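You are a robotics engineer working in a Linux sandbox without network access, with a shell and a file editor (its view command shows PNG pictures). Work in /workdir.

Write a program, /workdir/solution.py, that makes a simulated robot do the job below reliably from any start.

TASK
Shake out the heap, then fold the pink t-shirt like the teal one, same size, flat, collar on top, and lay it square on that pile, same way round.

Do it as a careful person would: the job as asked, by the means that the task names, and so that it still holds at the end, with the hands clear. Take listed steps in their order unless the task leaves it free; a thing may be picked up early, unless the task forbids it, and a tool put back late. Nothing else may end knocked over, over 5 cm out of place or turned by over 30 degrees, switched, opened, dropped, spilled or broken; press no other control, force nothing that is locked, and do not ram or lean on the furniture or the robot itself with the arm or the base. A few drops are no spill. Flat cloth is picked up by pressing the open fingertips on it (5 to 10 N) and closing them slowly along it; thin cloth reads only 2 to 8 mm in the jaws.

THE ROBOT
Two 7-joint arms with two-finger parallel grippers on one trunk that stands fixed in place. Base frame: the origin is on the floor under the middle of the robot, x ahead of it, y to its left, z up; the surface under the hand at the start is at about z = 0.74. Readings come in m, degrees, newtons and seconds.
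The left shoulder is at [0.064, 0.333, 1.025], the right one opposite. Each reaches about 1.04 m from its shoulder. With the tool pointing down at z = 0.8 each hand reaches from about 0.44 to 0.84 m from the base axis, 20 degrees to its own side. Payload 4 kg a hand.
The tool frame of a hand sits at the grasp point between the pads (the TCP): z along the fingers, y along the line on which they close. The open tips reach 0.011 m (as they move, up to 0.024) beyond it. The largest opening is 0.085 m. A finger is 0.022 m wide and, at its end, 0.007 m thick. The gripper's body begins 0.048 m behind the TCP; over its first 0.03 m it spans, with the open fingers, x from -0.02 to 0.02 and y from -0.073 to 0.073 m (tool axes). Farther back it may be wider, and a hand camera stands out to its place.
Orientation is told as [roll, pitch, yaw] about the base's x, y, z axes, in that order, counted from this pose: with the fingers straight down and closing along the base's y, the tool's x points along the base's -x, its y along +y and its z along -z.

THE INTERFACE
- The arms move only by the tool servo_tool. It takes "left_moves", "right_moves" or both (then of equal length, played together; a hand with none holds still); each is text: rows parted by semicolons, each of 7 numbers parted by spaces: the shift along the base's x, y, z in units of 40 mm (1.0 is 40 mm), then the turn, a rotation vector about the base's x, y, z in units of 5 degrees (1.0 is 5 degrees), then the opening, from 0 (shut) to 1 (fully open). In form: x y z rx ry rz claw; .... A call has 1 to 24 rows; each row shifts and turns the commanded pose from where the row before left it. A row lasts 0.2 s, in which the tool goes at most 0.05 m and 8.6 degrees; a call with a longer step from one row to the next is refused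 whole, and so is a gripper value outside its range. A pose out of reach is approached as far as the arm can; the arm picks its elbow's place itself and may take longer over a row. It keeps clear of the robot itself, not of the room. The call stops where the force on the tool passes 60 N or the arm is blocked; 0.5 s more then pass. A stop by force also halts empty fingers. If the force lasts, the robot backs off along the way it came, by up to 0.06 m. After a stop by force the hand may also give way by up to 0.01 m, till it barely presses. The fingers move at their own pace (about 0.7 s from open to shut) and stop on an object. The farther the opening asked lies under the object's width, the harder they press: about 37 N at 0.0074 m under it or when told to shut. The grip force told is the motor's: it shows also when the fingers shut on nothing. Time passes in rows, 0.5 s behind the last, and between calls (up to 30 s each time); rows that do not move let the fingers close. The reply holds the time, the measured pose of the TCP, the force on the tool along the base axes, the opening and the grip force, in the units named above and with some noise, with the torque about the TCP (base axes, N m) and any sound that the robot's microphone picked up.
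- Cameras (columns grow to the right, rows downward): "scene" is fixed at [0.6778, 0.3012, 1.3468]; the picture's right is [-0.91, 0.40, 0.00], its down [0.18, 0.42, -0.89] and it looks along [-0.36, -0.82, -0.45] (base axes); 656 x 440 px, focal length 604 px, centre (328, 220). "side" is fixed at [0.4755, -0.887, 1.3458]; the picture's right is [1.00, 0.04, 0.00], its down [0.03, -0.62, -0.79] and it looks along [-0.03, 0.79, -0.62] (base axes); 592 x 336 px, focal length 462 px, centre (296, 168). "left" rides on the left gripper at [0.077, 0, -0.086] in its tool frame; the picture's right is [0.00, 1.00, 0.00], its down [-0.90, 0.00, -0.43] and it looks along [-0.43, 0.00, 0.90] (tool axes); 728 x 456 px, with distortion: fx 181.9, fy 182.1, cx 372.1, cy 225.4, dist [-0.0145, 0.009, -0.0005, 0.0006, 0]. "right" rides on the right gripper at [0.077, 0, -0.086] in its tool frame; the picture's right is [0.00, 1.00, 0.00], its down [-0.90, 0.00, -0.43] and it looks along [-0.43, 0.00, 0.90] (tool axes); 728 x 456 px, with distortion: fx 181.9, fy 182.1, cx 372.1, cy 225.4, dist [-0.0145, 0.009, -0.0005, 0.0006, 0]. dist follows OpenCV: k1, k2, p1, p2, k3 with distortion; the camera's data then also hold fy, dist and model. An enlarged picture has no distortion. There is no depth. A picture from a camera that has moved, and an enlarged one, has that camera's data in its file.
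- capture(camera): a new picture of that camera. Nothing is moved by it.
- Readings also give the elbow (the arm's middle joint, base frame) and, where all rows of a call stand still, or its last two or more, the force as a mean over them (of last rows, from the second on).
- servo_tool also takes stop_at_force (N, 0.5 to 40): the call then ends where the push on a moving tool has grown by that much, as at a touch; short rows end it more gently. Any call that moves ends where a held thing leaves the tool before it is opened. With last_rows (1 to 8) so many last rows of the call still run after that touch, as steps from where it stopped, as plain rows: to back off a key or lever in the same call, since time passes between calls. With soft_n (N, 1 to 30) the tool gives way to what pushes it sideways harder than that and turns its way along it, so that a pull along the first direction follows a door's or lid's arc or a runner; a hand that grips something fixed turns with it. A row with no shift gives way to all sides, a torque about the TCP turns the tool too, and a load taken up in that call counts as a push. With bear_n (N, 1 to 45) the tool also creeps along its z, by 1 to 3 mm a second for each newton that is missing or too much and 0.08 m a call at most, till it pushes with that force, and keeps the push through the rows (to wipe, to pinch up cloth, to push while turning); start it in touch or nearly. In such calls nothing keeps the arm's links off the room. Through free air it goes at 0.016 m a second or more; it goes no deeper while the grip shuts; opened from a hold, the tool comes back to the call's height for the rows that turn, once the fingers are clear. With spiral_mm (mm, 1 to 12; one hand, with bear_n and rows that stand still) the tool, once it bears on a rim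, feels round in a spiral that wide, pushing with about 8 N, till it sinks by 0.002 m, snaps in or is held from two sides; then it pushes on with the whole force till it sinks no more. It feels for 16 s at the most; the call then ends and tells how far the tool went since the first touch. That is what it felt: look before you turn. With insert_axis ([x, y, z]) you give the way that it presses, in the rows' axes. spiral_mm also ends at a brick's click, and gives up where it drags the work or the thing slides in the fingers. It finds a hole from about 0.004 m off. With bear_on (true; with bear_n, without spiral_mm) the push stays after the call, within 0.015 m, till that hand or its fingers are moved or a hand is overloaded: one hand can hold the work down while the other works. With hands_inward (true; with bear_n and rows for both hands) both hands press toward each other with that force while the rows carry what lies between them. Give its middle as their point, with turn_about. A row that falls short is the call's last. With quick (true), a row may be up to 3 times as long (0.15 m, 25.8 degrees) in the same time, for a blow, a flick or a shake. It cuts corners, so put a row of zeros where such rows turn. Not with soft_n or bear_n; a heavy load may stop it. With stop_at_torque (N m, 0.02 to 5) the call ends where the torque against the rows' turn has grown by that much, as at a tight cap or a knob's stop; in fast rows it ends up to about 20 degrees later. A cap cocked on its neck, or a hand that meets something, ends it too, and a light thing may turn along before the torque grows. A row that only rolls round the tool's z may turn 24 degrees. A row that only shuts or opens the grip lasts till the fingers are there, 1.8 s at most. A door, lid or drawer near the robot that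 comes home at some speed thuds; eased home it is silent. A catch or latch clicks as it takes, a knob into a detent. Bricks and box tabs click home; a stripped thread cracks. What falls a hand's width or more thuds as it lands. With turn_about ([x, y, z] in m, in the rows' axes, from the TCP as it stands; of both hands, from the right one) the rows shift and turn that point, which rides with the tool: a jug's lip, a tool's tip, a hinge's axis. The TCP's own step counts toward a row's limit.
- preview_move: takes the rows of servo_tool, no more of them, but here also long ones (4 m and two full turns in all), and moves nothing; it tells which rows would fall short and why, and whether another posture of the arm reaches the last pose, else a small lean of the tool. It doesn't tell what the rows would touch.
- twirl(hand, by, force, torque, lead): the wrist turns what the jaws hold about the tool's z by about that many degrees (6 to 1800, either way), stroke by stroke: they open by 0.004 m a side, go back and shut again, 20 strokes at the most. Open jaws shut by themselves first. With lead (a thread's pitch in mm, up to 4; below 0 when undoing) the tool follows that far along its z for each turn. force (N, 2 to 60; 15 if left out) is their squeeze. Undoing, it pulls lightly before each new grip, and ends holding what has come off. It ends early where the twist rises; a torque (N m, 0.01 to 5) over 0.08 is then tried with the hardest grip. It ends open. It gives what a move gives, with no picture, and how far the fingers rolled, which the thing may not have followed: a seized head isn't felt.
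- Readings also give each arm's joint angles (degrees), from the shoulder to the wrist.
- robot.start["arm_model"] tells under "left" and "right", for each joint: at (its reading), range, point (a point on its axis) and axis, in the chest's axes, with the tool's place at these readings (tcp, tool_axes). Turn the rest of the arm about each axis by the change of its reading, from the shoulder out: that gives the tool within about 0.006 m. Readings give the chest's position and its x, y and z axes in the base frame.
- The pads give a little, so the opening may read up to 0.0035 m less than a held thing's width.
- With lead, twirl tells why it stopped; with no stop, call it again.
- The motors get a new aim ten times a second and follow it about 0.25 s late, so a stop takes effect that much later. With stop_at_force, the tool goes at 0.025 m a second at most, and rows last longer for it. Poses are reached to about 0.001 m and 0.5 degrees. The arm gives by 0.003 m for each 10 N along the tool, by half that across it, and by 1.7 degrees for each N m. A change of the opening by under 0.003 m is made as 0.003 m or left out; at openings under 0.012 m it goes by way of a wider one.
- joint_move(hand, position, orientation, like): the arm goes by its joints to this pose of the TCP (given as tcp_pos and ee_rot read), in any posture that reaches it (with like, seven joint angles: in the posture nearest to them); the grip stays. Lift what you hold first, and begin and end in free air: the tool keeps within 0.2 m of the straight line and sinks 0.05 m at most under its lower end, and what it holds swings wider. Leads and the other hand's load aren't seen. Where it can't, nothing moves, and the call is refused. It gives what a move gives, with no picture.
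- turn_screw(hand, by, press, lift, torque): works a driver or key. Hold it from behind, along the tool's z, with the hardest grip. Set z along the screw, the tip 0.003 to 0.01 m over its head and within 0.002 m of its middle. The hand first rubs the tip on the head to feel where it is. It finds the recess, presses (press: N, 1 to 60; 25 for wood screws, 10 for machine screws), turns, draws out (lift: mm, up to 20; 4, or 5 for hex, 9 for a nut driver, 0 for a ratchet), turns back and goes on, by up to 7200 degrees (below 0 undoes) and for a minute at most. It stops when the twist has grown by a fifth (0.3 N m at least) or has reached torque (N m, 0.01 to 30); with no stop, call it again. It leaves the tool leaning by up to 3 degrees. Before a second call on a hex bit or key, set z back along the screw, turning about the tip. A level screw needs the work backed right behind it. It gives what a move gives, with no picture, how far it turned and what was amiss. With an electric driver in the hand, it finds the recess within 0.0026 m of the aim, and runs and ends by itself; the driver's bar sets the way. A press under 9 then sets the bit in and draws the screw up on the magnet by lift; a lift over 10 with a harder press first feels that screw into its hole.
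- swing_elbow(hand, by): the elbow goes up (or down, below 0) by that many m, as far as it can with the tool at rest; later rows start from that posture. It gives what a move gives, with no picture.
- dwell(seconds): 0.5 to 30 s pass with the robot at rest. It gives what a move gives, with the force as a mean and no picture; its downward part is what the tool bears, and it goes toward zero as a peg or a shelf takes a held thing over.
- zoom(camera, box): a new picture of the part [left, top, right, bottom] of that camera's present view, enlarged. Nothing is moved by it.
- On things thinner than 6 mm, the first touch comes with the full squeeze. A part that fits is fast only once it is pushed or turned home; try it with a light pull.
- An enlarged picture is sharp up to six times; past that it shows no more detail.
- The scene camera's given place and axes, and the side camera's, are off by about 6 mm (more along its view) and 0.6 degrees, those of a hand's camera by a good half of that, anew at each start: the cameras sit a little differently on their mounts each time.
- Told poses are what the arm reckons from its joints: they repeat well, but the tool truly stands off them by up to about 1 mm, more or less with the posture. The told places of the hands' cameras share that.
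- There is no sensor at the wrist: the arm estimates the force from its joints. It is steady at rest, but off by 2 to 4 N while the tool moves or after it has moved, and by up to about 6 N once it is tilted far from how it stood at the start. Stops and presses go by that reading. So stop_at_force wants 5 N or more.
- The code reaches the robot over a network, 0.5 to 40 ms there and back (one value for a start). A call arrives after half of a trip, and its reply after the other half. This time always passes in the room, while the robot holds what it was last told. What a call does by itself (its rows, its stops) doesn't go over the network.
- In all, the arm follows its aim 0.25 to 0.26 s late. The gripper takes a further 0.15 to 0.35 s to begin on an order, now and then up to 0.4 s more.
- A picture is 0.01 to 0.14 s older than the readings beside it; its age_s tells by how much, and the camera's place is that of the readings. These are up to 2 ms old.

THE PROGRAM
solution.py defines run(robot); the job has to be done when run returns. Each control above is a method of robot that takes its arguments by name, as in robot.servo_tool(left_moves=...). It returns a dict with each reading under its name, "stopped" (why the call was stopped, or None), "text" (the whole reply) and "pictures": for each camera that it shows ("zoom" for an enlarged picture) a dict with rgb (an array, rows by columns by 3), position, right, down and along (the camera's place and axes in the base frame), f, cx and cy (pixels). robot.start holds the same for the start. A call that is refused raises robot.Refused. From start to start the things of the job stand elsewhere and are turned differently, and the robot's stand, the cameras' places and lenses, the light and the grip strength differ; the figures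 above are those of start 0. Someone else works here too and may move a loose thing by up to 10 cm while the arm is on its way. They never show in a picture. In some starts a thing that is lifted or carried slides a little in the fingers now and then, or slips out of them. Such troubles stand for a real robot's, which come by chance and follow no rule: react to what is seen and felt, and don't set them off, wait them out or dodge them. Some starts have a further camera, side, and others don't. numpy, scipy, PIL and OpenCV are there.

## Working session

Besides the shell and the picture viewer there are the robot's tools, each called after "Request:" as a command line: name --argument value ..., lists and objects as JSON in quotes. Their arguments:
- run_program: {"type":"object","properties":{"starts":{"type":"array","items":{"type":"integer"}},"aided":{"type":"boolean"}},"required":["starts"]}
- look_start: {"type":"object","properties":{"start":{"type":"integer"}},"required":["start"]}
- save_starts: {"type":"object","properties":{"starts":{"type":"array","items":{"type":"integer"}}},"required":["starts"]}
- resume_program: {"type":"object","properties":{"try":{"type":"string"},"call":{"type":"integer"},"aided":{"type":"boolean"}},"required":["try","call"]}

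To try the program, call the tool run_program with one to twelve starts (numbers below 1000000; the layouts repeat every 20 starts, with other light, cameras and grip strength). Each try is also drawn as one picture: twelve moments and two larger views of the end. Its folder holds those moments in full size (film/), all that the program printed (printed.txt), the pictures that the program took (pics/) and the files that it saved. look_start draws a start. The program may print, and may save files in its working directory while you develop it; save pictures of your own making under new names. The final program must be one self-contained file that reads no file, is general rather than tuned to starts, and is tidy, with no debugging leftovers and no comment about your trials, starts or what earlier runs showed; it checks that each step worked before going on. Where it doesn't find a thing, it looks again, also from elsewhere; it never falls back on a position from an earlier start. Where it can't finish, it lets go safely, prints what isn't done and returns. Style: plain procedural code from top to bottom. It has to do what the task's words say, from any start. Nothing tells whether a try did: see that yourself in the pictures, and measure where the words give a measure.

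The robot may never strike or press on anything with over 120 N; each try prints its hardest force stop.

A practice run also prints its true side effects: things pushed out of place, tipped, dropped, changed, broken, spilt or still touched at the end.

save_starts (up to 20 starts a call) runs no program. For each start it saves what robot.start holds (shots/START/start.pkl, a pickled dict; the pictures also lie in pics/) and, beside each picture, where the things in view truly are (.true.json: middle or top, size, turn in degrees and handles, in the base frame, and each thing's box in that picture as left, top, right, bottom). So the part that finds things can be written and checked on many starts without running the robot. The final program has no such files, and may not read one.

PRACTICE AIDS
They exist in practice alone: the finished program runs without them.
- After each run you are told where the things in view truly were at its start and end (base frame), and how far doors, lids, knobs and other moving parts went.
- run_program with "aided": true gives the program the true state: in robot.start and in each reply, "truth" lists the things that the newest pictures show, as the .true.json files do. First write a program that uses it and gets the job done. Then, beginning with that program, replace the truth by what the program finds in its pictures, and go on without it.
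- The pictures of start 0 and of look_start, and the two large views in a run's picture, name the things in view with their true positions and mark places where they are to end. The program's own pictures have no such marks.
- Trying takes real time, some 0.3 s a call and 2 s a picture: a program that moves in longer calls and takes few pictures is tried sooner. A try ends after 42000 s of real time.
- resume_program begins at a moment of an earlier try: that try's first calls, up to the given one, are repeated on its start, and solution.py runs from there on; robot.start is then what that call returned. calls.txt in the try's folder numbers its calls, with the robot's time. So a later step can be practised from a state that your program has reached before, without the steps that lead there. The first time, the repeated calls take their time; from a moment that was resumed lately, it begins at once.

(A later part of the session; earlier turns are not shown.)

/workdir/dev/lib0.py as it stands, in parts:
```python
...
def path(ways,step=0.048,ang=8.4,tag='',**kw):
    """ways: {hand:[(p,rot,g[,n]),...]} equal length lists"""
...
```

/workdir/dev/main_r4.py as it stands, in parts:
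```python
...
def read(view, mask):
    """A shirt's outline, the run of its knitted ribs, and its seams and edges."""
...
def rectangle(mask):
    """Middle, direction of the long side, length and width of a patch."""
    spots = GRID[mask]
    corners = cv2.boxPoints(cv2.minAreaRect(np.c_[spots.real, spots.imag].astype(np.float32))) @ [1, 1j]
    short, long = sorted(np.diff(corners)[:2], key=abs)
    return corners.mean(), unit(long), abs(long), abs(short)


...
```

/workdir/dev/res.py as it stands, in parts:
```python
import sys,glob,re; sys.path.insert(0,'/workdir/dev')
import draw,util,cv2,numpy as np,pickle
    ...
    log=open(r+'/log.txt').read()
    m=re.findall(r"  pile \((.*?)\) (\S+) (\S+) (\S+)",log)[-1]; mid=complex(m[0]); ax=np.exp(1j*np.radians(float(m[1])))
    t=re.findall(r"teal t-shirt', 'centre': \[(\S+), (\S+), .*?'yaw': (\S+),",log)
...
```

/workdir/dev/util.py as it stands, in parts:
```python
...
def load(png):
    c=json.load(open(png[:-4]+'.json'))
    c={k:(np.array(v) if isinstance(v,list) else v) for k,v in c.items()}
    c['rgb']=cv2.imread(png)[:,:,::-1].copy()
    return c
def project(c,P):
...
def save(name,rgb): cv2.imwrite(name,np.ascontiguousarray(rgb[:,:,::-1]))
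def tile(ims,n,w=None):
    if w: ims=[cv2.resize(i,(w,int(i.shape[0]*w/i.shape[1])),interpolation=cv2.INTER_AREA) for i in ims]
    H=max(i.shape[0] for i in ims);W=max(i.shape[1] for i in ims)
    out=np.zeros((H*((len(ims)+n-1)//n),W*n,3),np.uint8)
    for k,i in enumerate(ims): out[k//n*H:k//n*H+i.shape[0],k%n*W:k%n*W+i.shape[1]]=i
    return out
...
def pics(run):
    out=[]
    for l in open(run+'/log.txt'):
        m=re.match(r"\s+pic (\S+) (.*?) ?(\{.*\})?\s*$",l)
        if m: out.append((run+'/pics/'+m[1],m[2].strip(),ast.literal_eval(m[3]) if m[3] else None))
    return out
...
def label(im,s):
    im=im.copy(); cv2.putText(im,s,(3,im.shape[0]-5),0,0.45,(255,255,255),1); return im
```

View /workdir/view/a.png

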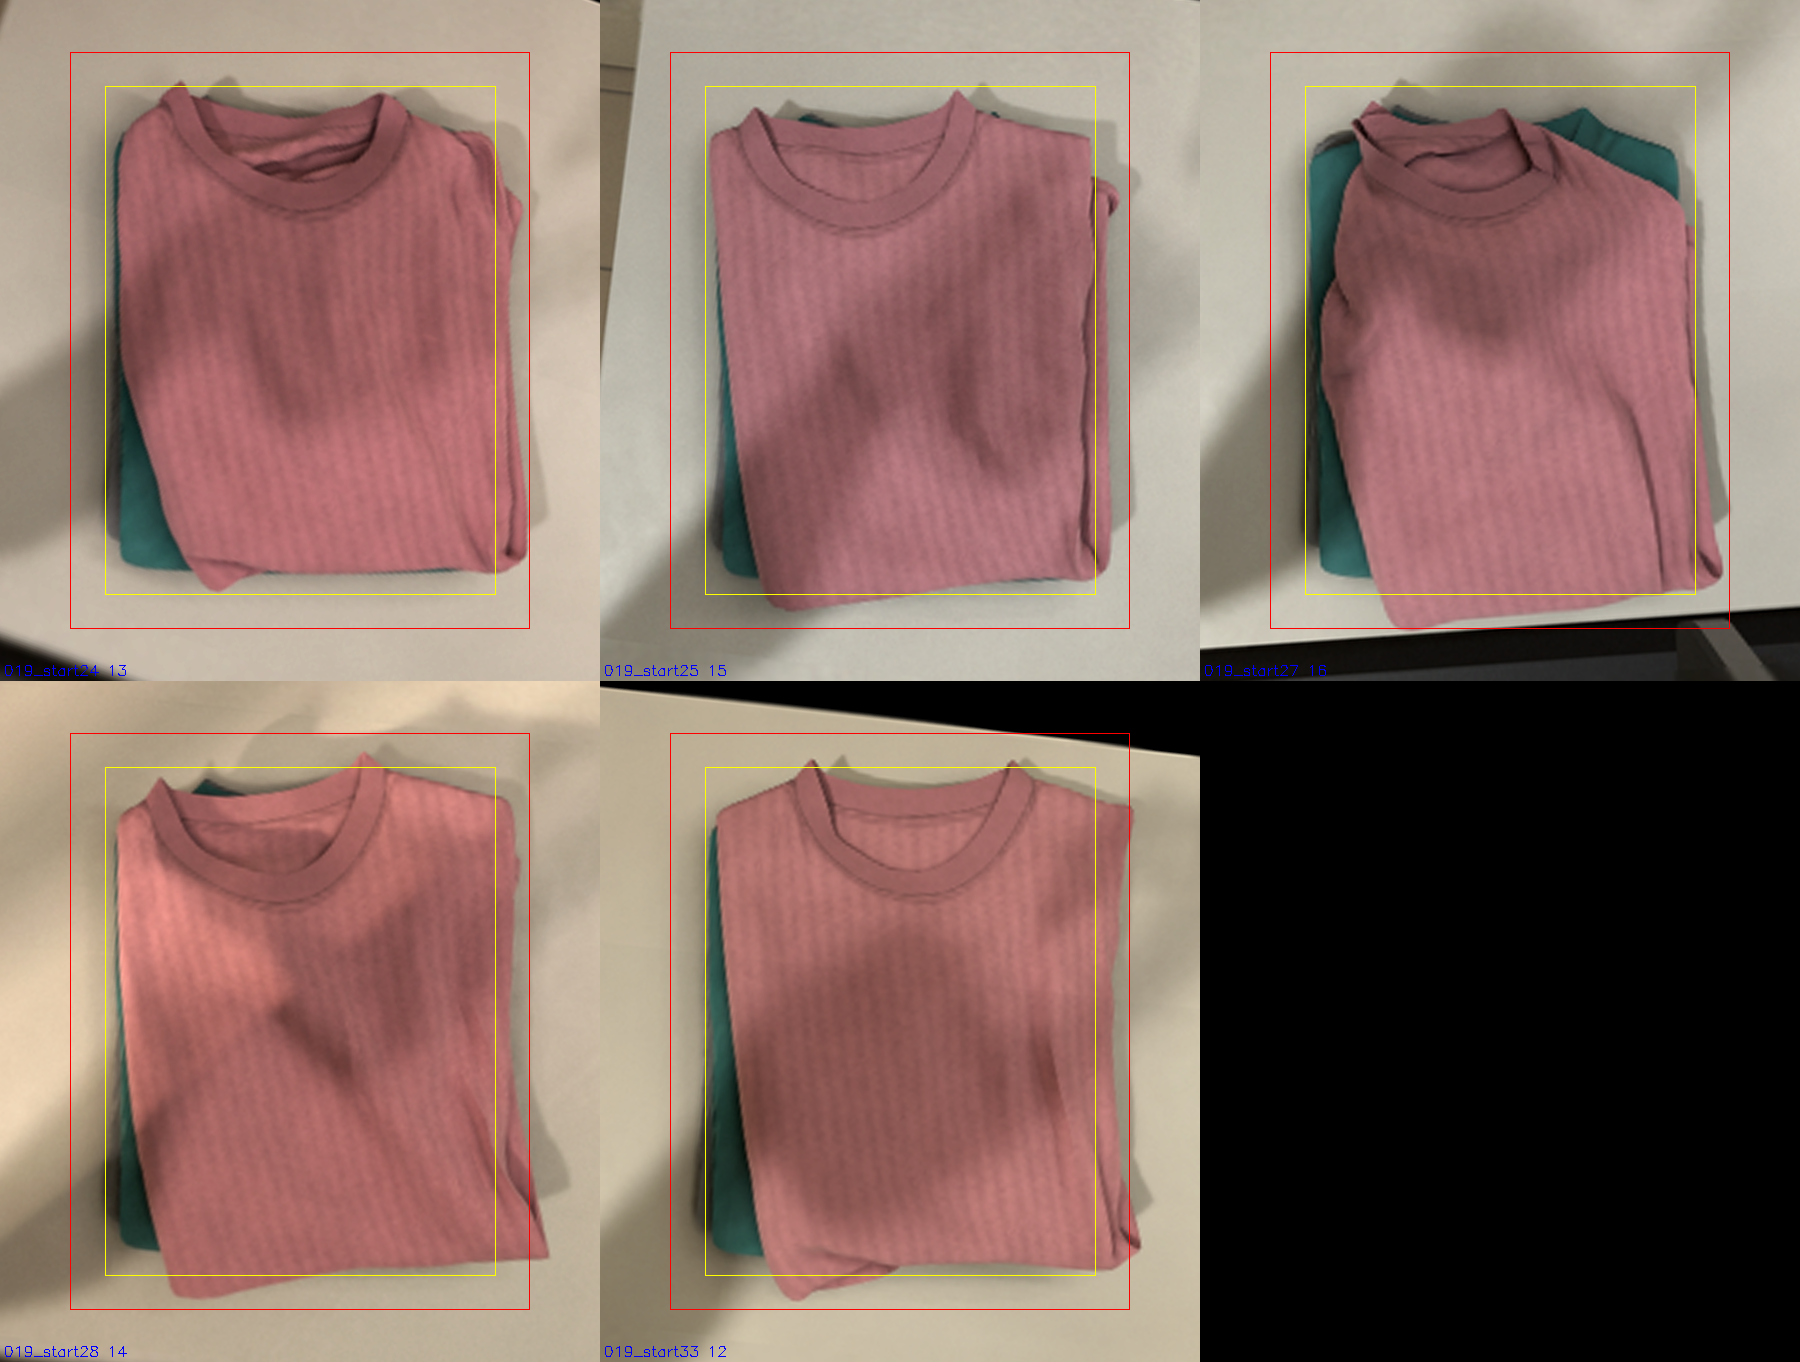

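```bash
cd /workdir; for k in 24 25 27 28 33 29 32 35; do echo "== $k"; grep "first fold\|  collar \|package\|slid\|NOTE\|  lay \|TROUBLE\|again" runs/019_start$k/log.txt | cut -c1-170; done; cat > dev/tagpics.py <<'PY'
import sys; sys.path.insert(0,'/workdir/dev')
import util,cv2,numpy as np
# usage: tagpics.py N W cam tags(comma) crop(l,t,r,b or -) runs...
n,w,cam,tags=int(sys.argv[1]),int(sys.argv[2]),sys.argv[3],sys.argv[4].split(',')
ims=[]
for r in sys.argv[6:]:
    for f,tag,t in util.pics(r):
        if tag.replace(' ','_') in tags and cam in f.split('/')[-1]:
            im=cv2.imread(f)[...,::-1]
            if sys.argv[5]!='-': l,t_,rr,b=map(int,sys.argv[5].split(',')); im=im[t_:b,l:rr]
            im=np.clip(im*(200/np.percentile(im,92)),0,255).astype(np.uint8)
            im=cv2.resize(im,(w,int(im.shape[0]*w/im.shape[1])),interpolation=cv2.INTER_CUBIC)
            ims.append(util.label(im,r.split('/')[-1]+' '+tag))
util.save('/workdir/view/a.png',util.tile(ims,n))
PY
python3 dev/tagpics.py 5 400 scene lifted,over_pile,flap,panel,result - runs/019_start{24,25,27,28,33}
```

```text
== 24
  again ['left', 'right']
  again ['left', 'right']
  collar 0.867 (0.023-0.147j) -2.578 true 0.152
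  first fold: length 0.685
  slid 0.967 (-0.005-0.007j) 0.891
  slid 0.965 (-0.004-0.007j) 0.668
  slid 0.966 (-0.003+0.002j) -0.446
  NOTE short 0.095
  collar 0.838 (0.026-0.15j) -2.292 true 0.158
  package: length 0.369 short 0.095 spot -0.123 hem off 0.006
  lay {'along': np.float64(-0.024340916551207237), 'held': np.float64(0.005), 'loose': np.float64(-0.005)}
== 25
TROUBLE stopped in row 1 (left hand): the held thing left the tool; the commanded pose is now the measured one
  collar 0.731 (0.021-0.153j) -0.286 true 0.15
  first fold: length 0.679
  slid 0.961 (-0.002-0.002j) -0.446
  slid 0.966 (-0.002-0.002j) -0.446
  slid 0.949 (0.002+0.008j) -2.674
  NOTE short 0.094
  collar 0.746 (0.02-0.165j) -2.578 true 0.164
  package: length 0.356 short 0.094 spot -0.093 hem off 0.011
  lay {'along': np.float64(-0.02394866696918152), 'held': np.float64(0.005), 'loose': np.float64(-0.005)}
== 27
TROUBLE stopped in row 1 (left hand): the held thing left the tool; the commanded pose is now the measured one
  again ['right']
  collar 0.725 (0.016-0.148j) -1.576 true 0.153
  first fold: length 0.66
  slid 0.955 (-0.005-0.006j) 1.114
  slid 0.955 (-0.005-0.006j) 1.114
  slid 0.95 (-0.002+0.001j) -0.223
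  NOTE short 0.115
  collar 0.717 (0.013-0.155j) -1.576 true 0.159
  package: length 0.37 short 0.115 spot -0.119 hem off 0.006
  lay {'along': np.float64(-0.0343266253329603), 'held': np.float64(0.005), 'loose': np.float64(-0.005)}
== 28
  again ['left']
  again ['left', 'right']
  collar 0.739 (0.019-0.154j) -2.865 true 0.151
  first fold: length 0.683
  slid 0.955 (-0.002-0.002j) 0.668
  slid 0.958 (-0.002-0.002j) 0.668
  slid 0.947 (-0.002-0.002j) 0.446
  NOTE short 0.094
  collar 0.792 (0.02-0.162j) -3.724 true 0.161
  package: length 0.359 short 0.094 spot -0.121 hem off 0.008
  lay {'along': np.float64(-0.023908857014221047), 'held': np.float64(0.005), 'loose': np.float64(-0.005)}
== 33
  again ['right']
  again ['left']
  collar 0.73 (0.021-0.146j) 0.0 true 0.144
  first fold: length 0.699
  slid 0.96 (-0.006-0.009j) 0.668
  slid 0.958 (-0.006-0.009j) 0.668
  slid 0.935 (-0.003-0j) -0.446
  NOTE short 0.078
  collar 0.741 (0.022-0.155j) 0.0 true 0.154
  package: length 0.364 short 0.078 spot -0.125 hem off 0.008
  lay {'along': np.float64(-0.016208664641653964), 'held': np.float64(0.005), 'loose': np.float64(-0.005)}
  again ['left']
== 29
  again ['right']
  collar 0.775 (0.026-0.15j) 0.286 true 0.148
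  first fold: length 0.686
  slid 0.968 (-0.006-0.009j) 0.446
  slid 0.969 (-0.006-0.009j) 0.446
  slid 0.951 (-0+0.008j) -2.228
  NOTE short 0.091
  collar 0.726 (0.021-0.158j) -4.011 true 0.161
  package: length 0.364 short 0.091 spot -0.142 hem off 0.014
TROUBLE stopped in row 4 (right hand): the held thing left the tool; the commanded pose is now the measured one
== 32
TROUBLE stopped in row 1 (left hand): the held thing left the tool; the commanded pose is now the measured one
TROUBLE stopped in row 1 (left hand): the held thing left the tool; the commanded pose is now the measured one
  again ['left', 'right']
  collar 0.798 (0.021-0.151j) -2.722 true 0.151
  first fold: length 0.685
  slid 0.969 (-0.002-0.004j) 0.0
  slid 0.969 (-0.002-0.004j) 0.0
  slid 0.948 (0.001+0.009j) -2.005
  NOTE short 0.092
  collar 0.806 (0.02-0.161j) -4.727 true 0.163
  package: length 0.367 short 0.092 spot -0.126 hem off 0.015
TROUBLE stopped in row 3 (right hand): the held thing left the tool; the commanded pose is now the measured one
== 35
  again ['left']
  collar 0.798 (0.032-0.148j) 1.289 true 0.142
  first fold: length 0.684
  slid 0.969 (-0.002-0.005j) 0.223
  slid 0.97 (-0.002-0.004j) 0.0
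  slid 0.947 (0.001+0.01j) -2.451
  NOTE short 0.096
  collar 0.818 (0.026-0.168j) -2.149 true 0.16
TROUBLE the collar does not lie in the middle
```

View /workdir/view/a.png

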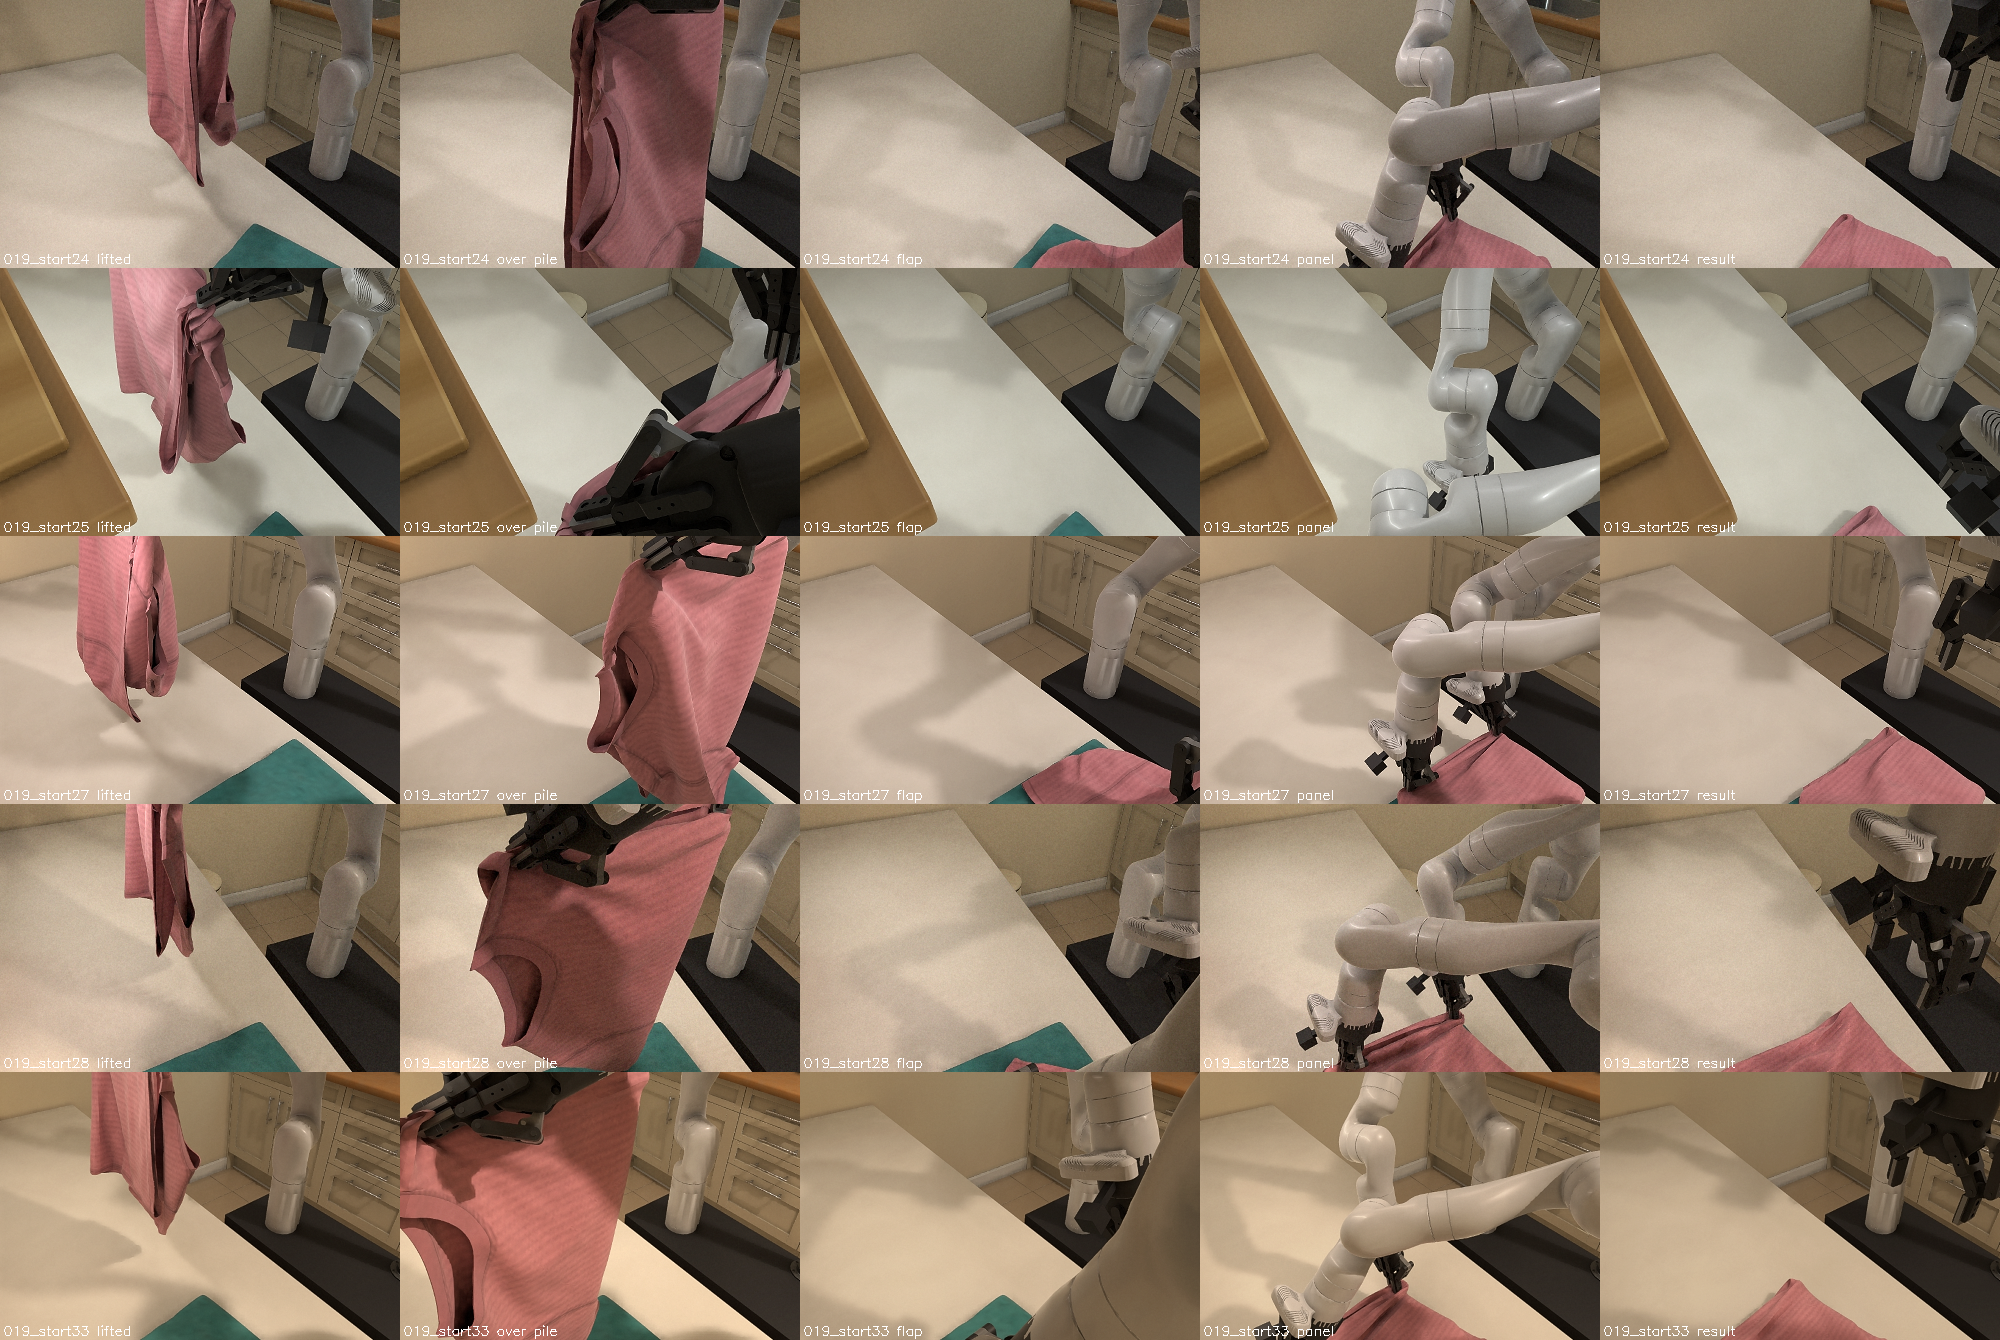

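```bash
cd /workdir; python3 - <<'PY'
import sys; sys.path.insert(0,'/workdir/dev')
import util,cv2,numpy as np
ims=[]
for r in ['runs/019_start25','runs/019_start33','runs/019_start28']:
  for cam in ('right','left'):
    for f,tag,t in util.pics(r):
        if tag in ('lifted','over pile','flap','panel') and cam in f.split('/')[-1]:
            im=cv2.imread(f)[...,::-1]; im=np.clip(im*(200/np.percentile(im,92)),0,255).astype(np.uint8)
            ims.append(util.label(cv2.resize(im,(500,313),interpolation=cv2.INTER_AREA),r[-2:]+' '+cam+' '+tag))
util.save('/workdir/view/a.png',util.tile(ims,4))
for r in ['runs/019_start24','runs/019_start25','runs/019_start27','runs/019_start33','runs/019_start28']:
    for f,tag,t in util.pics(r):
        if tag in ('half done','lifted','over pile','flap','panel') and 'scene' in f: print(r[-2:],tag,t['own_corners'],t['neck'])
PY
ls runs/019_start25/film; grep -A2 "^\[over pile\|^\[flap\|^\[panel\|^\[turn" runs/019_start25/log.txt | cut -c1-160
```

```text
24 half done [[0.505, -0.654, 0.758], [0.426, -0.436, 0.766], [0.545, -0.373, 0.756], [0.673, -0.453, 0.741]] [0.511, -0.279, 0.742]
24 lifted [[0.482, -0.335, 1.01], [0.476, -0.363, 1.207], [0.458, -0.362, 1.131], [0.314, -0.459, 0.849]] [0.437, -0.299, 1.137]
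24 over pile [[0.642, -0.158, 0.973], [0.622, -0.135, 1.186], [0.608, -0.115, 1.113], [0.494, -0.066, 0.815]] [0.659, -0.059, 1.13]
24 flap [[0.581, 0.001, 0.793], [0.561, 0.074, 0.958], [0.531, 0.075, 0.888], [0.505, -0.095, 0.787]] [0.594, 0.134, 0.907]
24 panel [[0.59, -0.006, 0.784], [0.613, -0.06, 0.788], [0.565, -0.018, 0.81], [0.505, -0.095, 0.787]] [0.641, 0.012, 0.781]
25 half done [[0.535, -0.578, 0.754], [0.464, -0.25, 0.748], [0.564, -0.317, 0.745], [0.673, -0.369, 0.741]] [0.547, -0.214, 0.742]
25 lifted [[0.563, -0.269, 0.962], [0.502, -0.256, 1.24], [0.492, -0.311, 1.13], [0.468, -0.362, 0.789]] [0.476, -0.217, 1.136]
25 over pile [[0.676, -0.115, 0.947], [0.674, -0.059, 1.239], [0.627, -0.071, 1.11], [0.56, -0.087, 0.783]] [0.689, -0.015, 1.13]
25 flap [[0.637, 0.03, 0.781], [0.636, 0.148, 1.006], [0.584, 0.133, 0.881], [0.559, -0.09, 0.78]] [0.663, 0.176, 0.9]
25 panel [[0.64, 0.026, 0.781], [0.666, -0.068, 0.783], [0.598, 0.051, 0.805], [0.559, -0.091, 0.78]] [0.683, 0.047, 0.781]
27 half done [[0.566, -0.673, 0.743], [0.491, -0.385, 0.763], [0.579, -0.365, 0.752], [0.684, -0.438, 0.741]] [0.544, -0.289, 0.742]
27 lifted [[0.558, -0.403, 0.977], [0.517, -0.397, 1.191], [0.516, -0.423, 1.113], [0.399, -0.492, 0.834]] [0.539, -0.329, 1.087]
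27 over pile [[0.489, -0.178, 0.949], [0.494, -0.176, 1.17], [0.48, -0.178, 1.096], [0.417, -0.009, 0.831]] [0.57, -0.166, 1.079]
27 flap [[0.489, -0.095, 0.809], [0.505, 0.032, 0.949], [0.492, 0.02, 0.875], [0.425, -0.057, 0.78]] [0.59, 0.023, 0.863]
27 panel [[0.486, -0.109, 0.792], [0.499, -0.098, 0.795], [0.488, -0.024, 0.811], [0.425, -0.057, 0.78]] [0.597, -0.017, 0.792]
33 half done [[0.512, -0.641, 0.75], [0.445, -0.325, 0.75], [0.551, -0.374, 0.747], [0.693, -0.414, 0.741]] [0.513, -0.262, 0.742]
33 lifted [[0.473, -0.349, 0.951], [0.472, -0.317, 1.264], [0.468, -0.344, 1.143], [0.414, -0.403, 0.831]] [0.459, -0.267, 1.181]
33 over pile [[0.625, -0.166, 0.916], [0.701, -0.171, 1.234], [0.69, -0.157, 1.132], [0.629, -0.134, 0.806]] [0.75, -0.116, 1.165]
33 flap [[0.611, -0.079, 0.785], [0.663, 0.047, 1.008], [0.65, 0.045, 0.898], [0.618, -0.149, 0.78]] [0.725, 0.081, 0.932]
33 panel [[0.613, -0.087, 0.785], [0.692, -0.171, 0.783], [0.671, -0.063, 0.789], [0.618, -0.148, 0.78]] [0.751, -0.083, 0.781]
28 half done [[0.528, -0.623, 0.742], [0.466, -0.281, 0.764], [0.57, -0.337, 0.748], [0.714, -0.389, 0.741]] [0.549, -0.238, 0.742]
28 lifted [[0.533, -0.288, 0.988], [0.515, -0.296, 1.263], [0.479, -0.325, 1.148], [0.421, -0.424, 0.819]] [0.503, -0.253, 1.148]
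28 over pile [[0.606, -0.19, 0.959], [0.624, -0.145, 1.248], [0.589, -0.139, 1.128], [0.485, -0.125, 0.791]] [0.65, -0.088, 1.131]
28 flap [[0.584, -0.016, 0.798], [0.594, 0.07, 1.022], [0.56, 0.078, 0.901], [0.483, -0.125, 0.78]] [0.627, 0.124, 0.905]
28 panel [[0.583, -0.047, 0.781], [0.621, -0.148, 0.781], [0.574, -0.026, 0.798], [0.483, -0.125, 0.78]] [0.646, -0.012, 0.781]
00_0s.png
01_32s.png
02_56s.png
03_86s.png
04_110s.png
05_144s.png
06_181s.png
07_229s.png
08_292s.png
09_359s.png
10_386s.png
11_406s.png
[turn 4r] real 86 sim 383.8 (+2.7)  
     l:[0.5667, -0.1024, 1.3237] F[-1.0, 0.9, -0.8] w0.006 g22.2 q[78, 24, 47, 53, 2, 61, -99] [ 48.  20. -50.] 
     r:[0.4065, -0.3005, 1.3312] F[1.1, -0.4, 3.2] w0.0032 g29.7 q[-54, -4, -40, 60, -18, 103, 57] [ 48.  22. -10.]
--
[over pile 7r] real 91 sim 386.3 (+2.5)  
     l:[0.6189, -0.0547, 1.3009] F[-2.5, -0.4, 0.1] w0.0056 g21.9 q[55, 16, 30, 69, -15, 42, -50] [  8.  39. -45.] 
     r:[0.3782, -0.1078, 1.3091] F[1.2, 0.4, 1.2] w0.0032 g29.7 q[-34, 0, -57, 63, -14, 96, -22] [ 8. 16. 20.]
--
[flap 8r] real 78 sim 388.6 (+2.3)  
     l:[0.5981, 0.1611, 1.0876] F[-1.6, -1.1, 0.6] w0.0056 g20.4 q[25, 24, 26, 75, -29, 72, -6] [  8.  10. -20.] 
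     r:[0.3533, 0.1107, 1.0893] F[0.8, -0.6, 2.7] w0.0032 g29.5 q[13, 28, -55, 78, 10, 67, -55] [ 8.  0. 22.]
--
[panel 9r] real 139 sim 391.2 (+2.6)  
     l:[0.6374, -0.1203, 0.824] F[-2.6, 1.3, 1.7] w0.0052 g19.8 q[48, 67, 29, 37, -22, 72, -39] [ 7. 10. -1.] 
     r:[0.3906, -0.1608, 0.8248] F[0.9, 0.7, 2.8] w0.0032 g30.5 q[-16, 36, -45, 121, 22, 30, -33] [ 8.  0. 14.]
```

View /workdir/view/a.png

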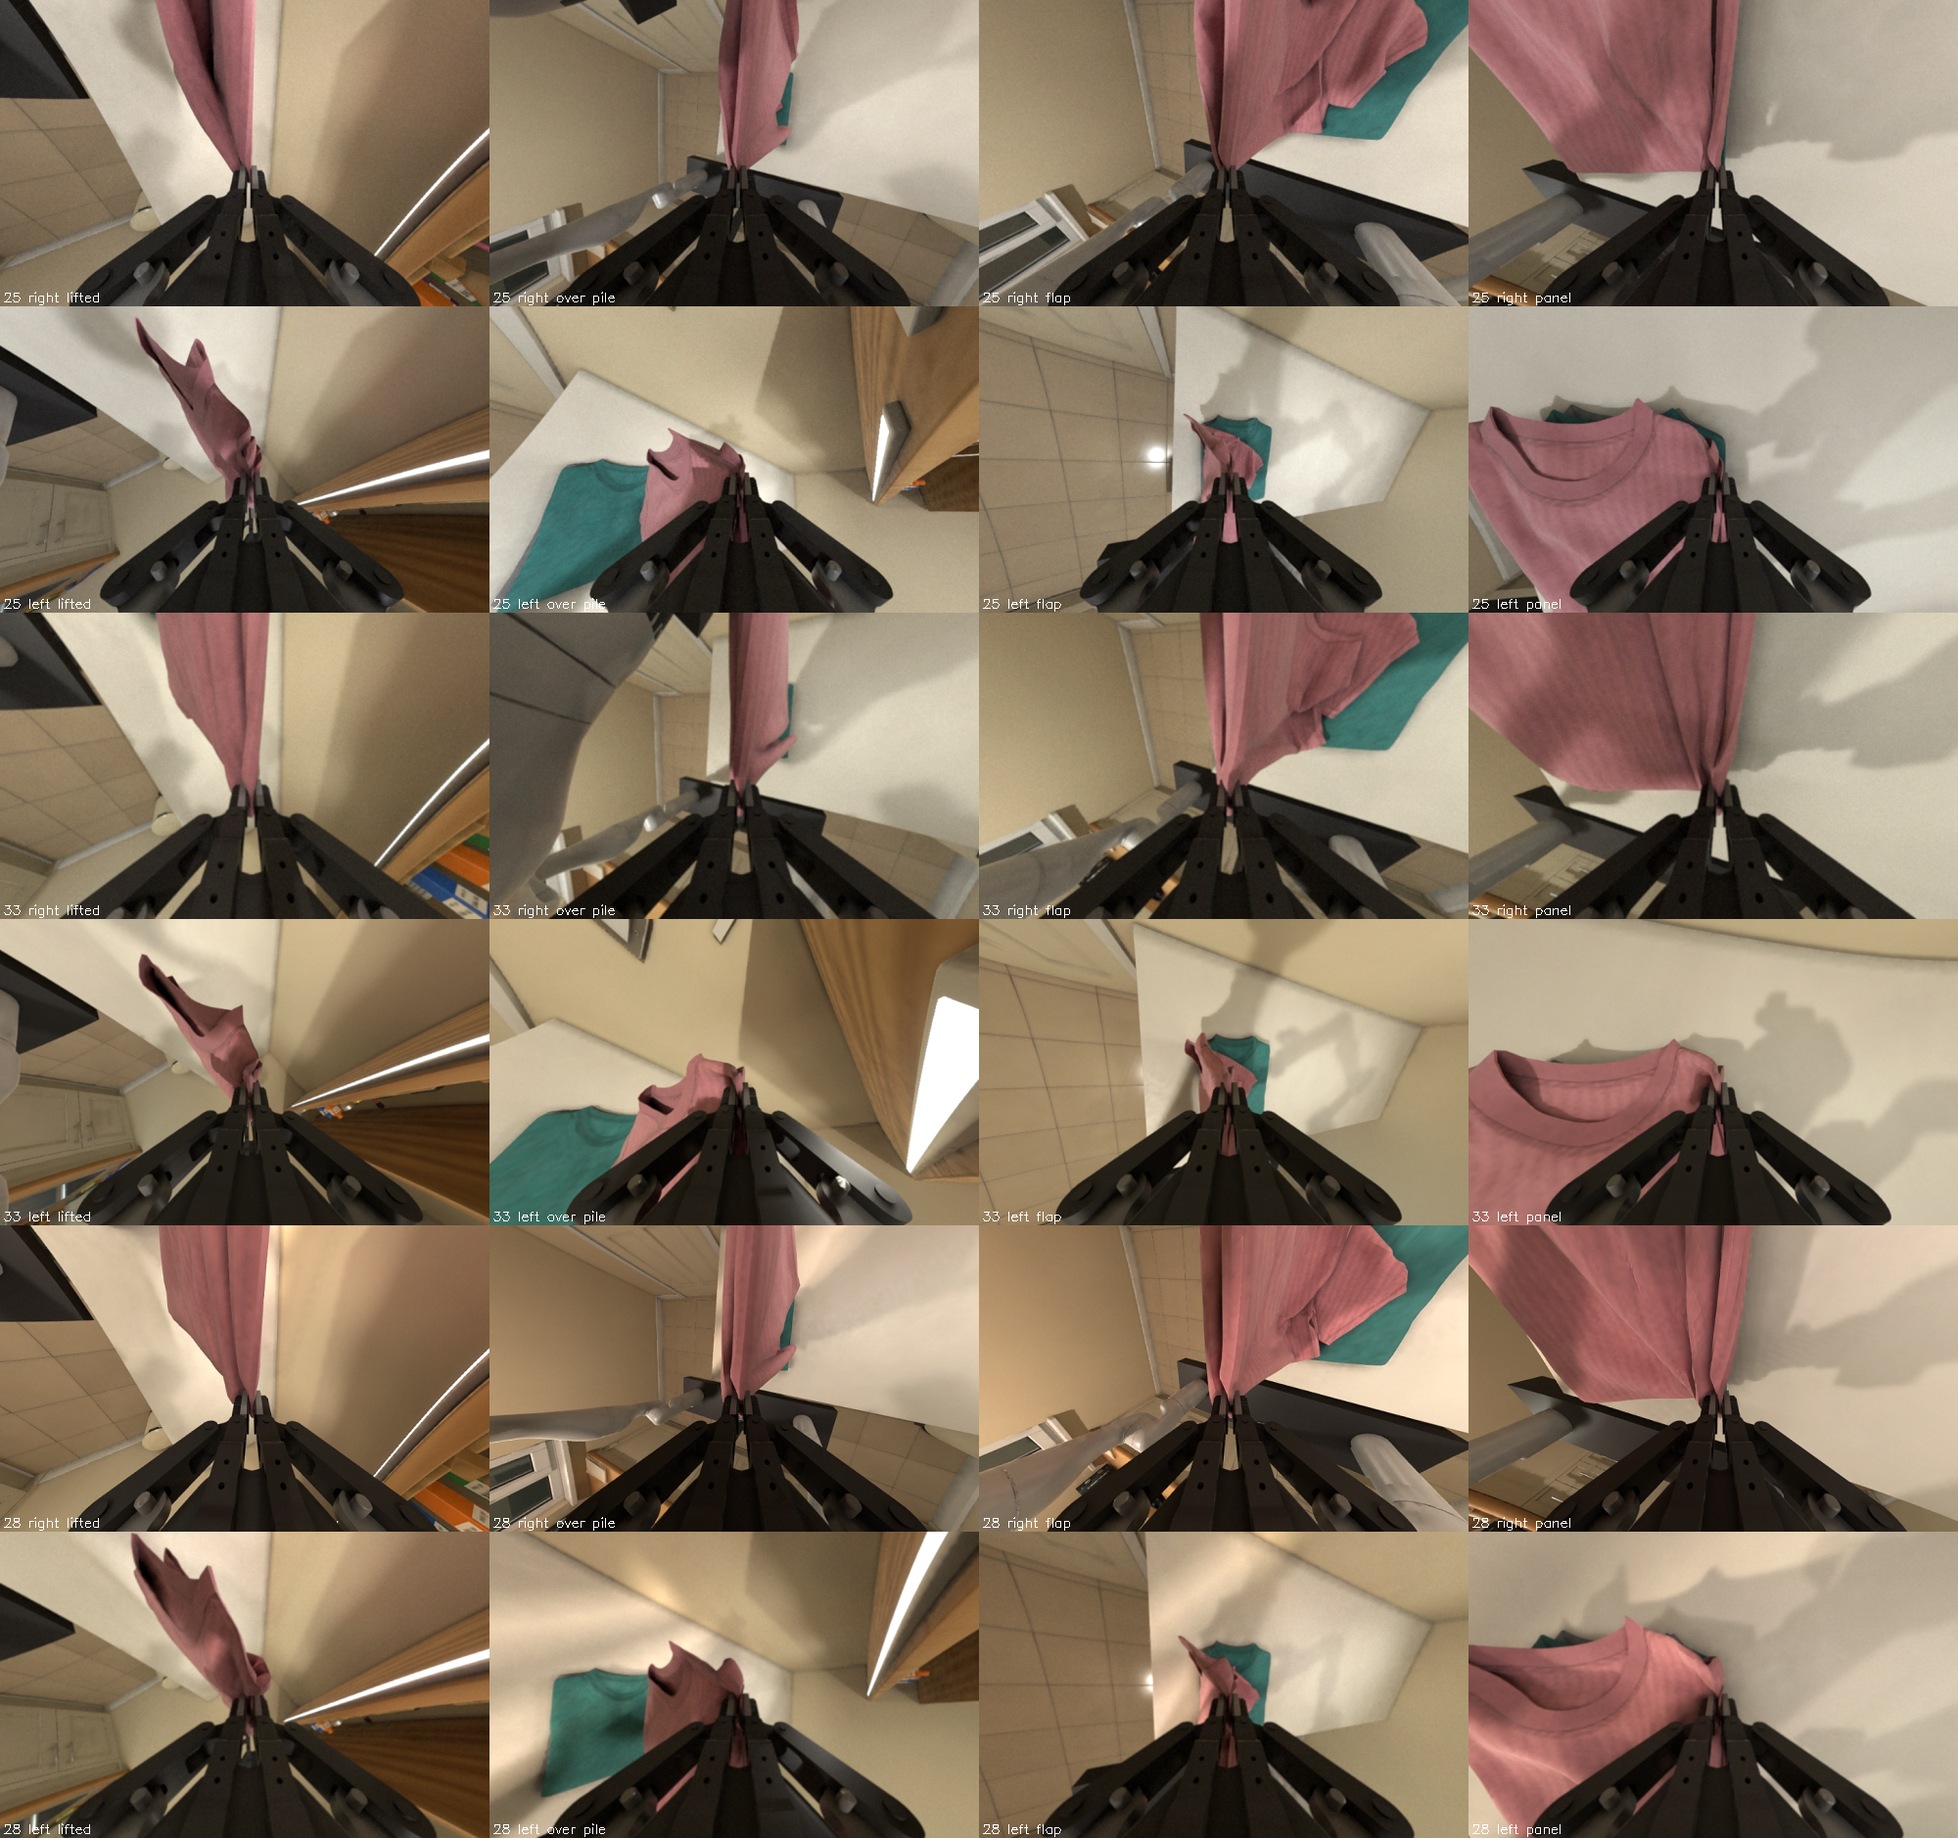

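```bash
cd /workdir; cat > dev/flap.py <<'PY'
import sys,glob,re; sys.path.insert(0,'/workdir/dev')
import util,cv2,numpy as np
ims=[]; W=480; S=W/0.5
for r in sys.argv[2:]:
    log=open(r+'/log.txt').read()
    m=re.findall(r"  pile \((.*?)\) (\S+) (\S+) (\S+)",log)[-1]; mid=complex(m[0]); ax=np.exp(1j*np.radians(float(m[1])))
    for f,tag,t in util.pics(r):
        if tag in sys.argv[1].replace('_',' ').split(',') and 'scene' not in f:
            c=util.load(f); H=int(0.5*S); u,w=np.meshgrid(np.arange(W),np.arange(H)); z=mid+ax*((H/2-w)/S+1j*(W/2-u)/S)
            uv=np.nan_to_num(util.project(c,np.dstack([z.real,z.imag,np.full(z.shape,0.783)])),nan=-9).astype(np.float32)
            im=cv2.remap(c['rgb'],uv[...,0],uv[...,1],cv2.INTER_CUBIC); im=np.clip(im*(200/np.percentile(im,92)),0,255).astype(np.uint8)
            cv2.rectangle(im,(int(W/2-.143*S),int(H/2-.183*S)),(int(W/2+.143*S),int(H/2+.183*S)),(255,255,0),1)
            for p in (t or {}).get('own_corners',[]):
                q=(complex(*p[:2])-mid)/ax
                if p[2]<0.82: cv2.circle(im,(int(W/2-q.imag*S),int(H/2-q.real*S)),3,(0,0,255),-1)
            ims.append(util.label(im,r.split('/')[-1]+' '+tag+' '+f.split('_')[-1][:-4]))
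util.save('/workdir/view/a.png',util.tile(ims,4))
PY
python3 dev/flap.py flap runs/019_start{24,25,27,28,33}
```

```text
(no output)
```

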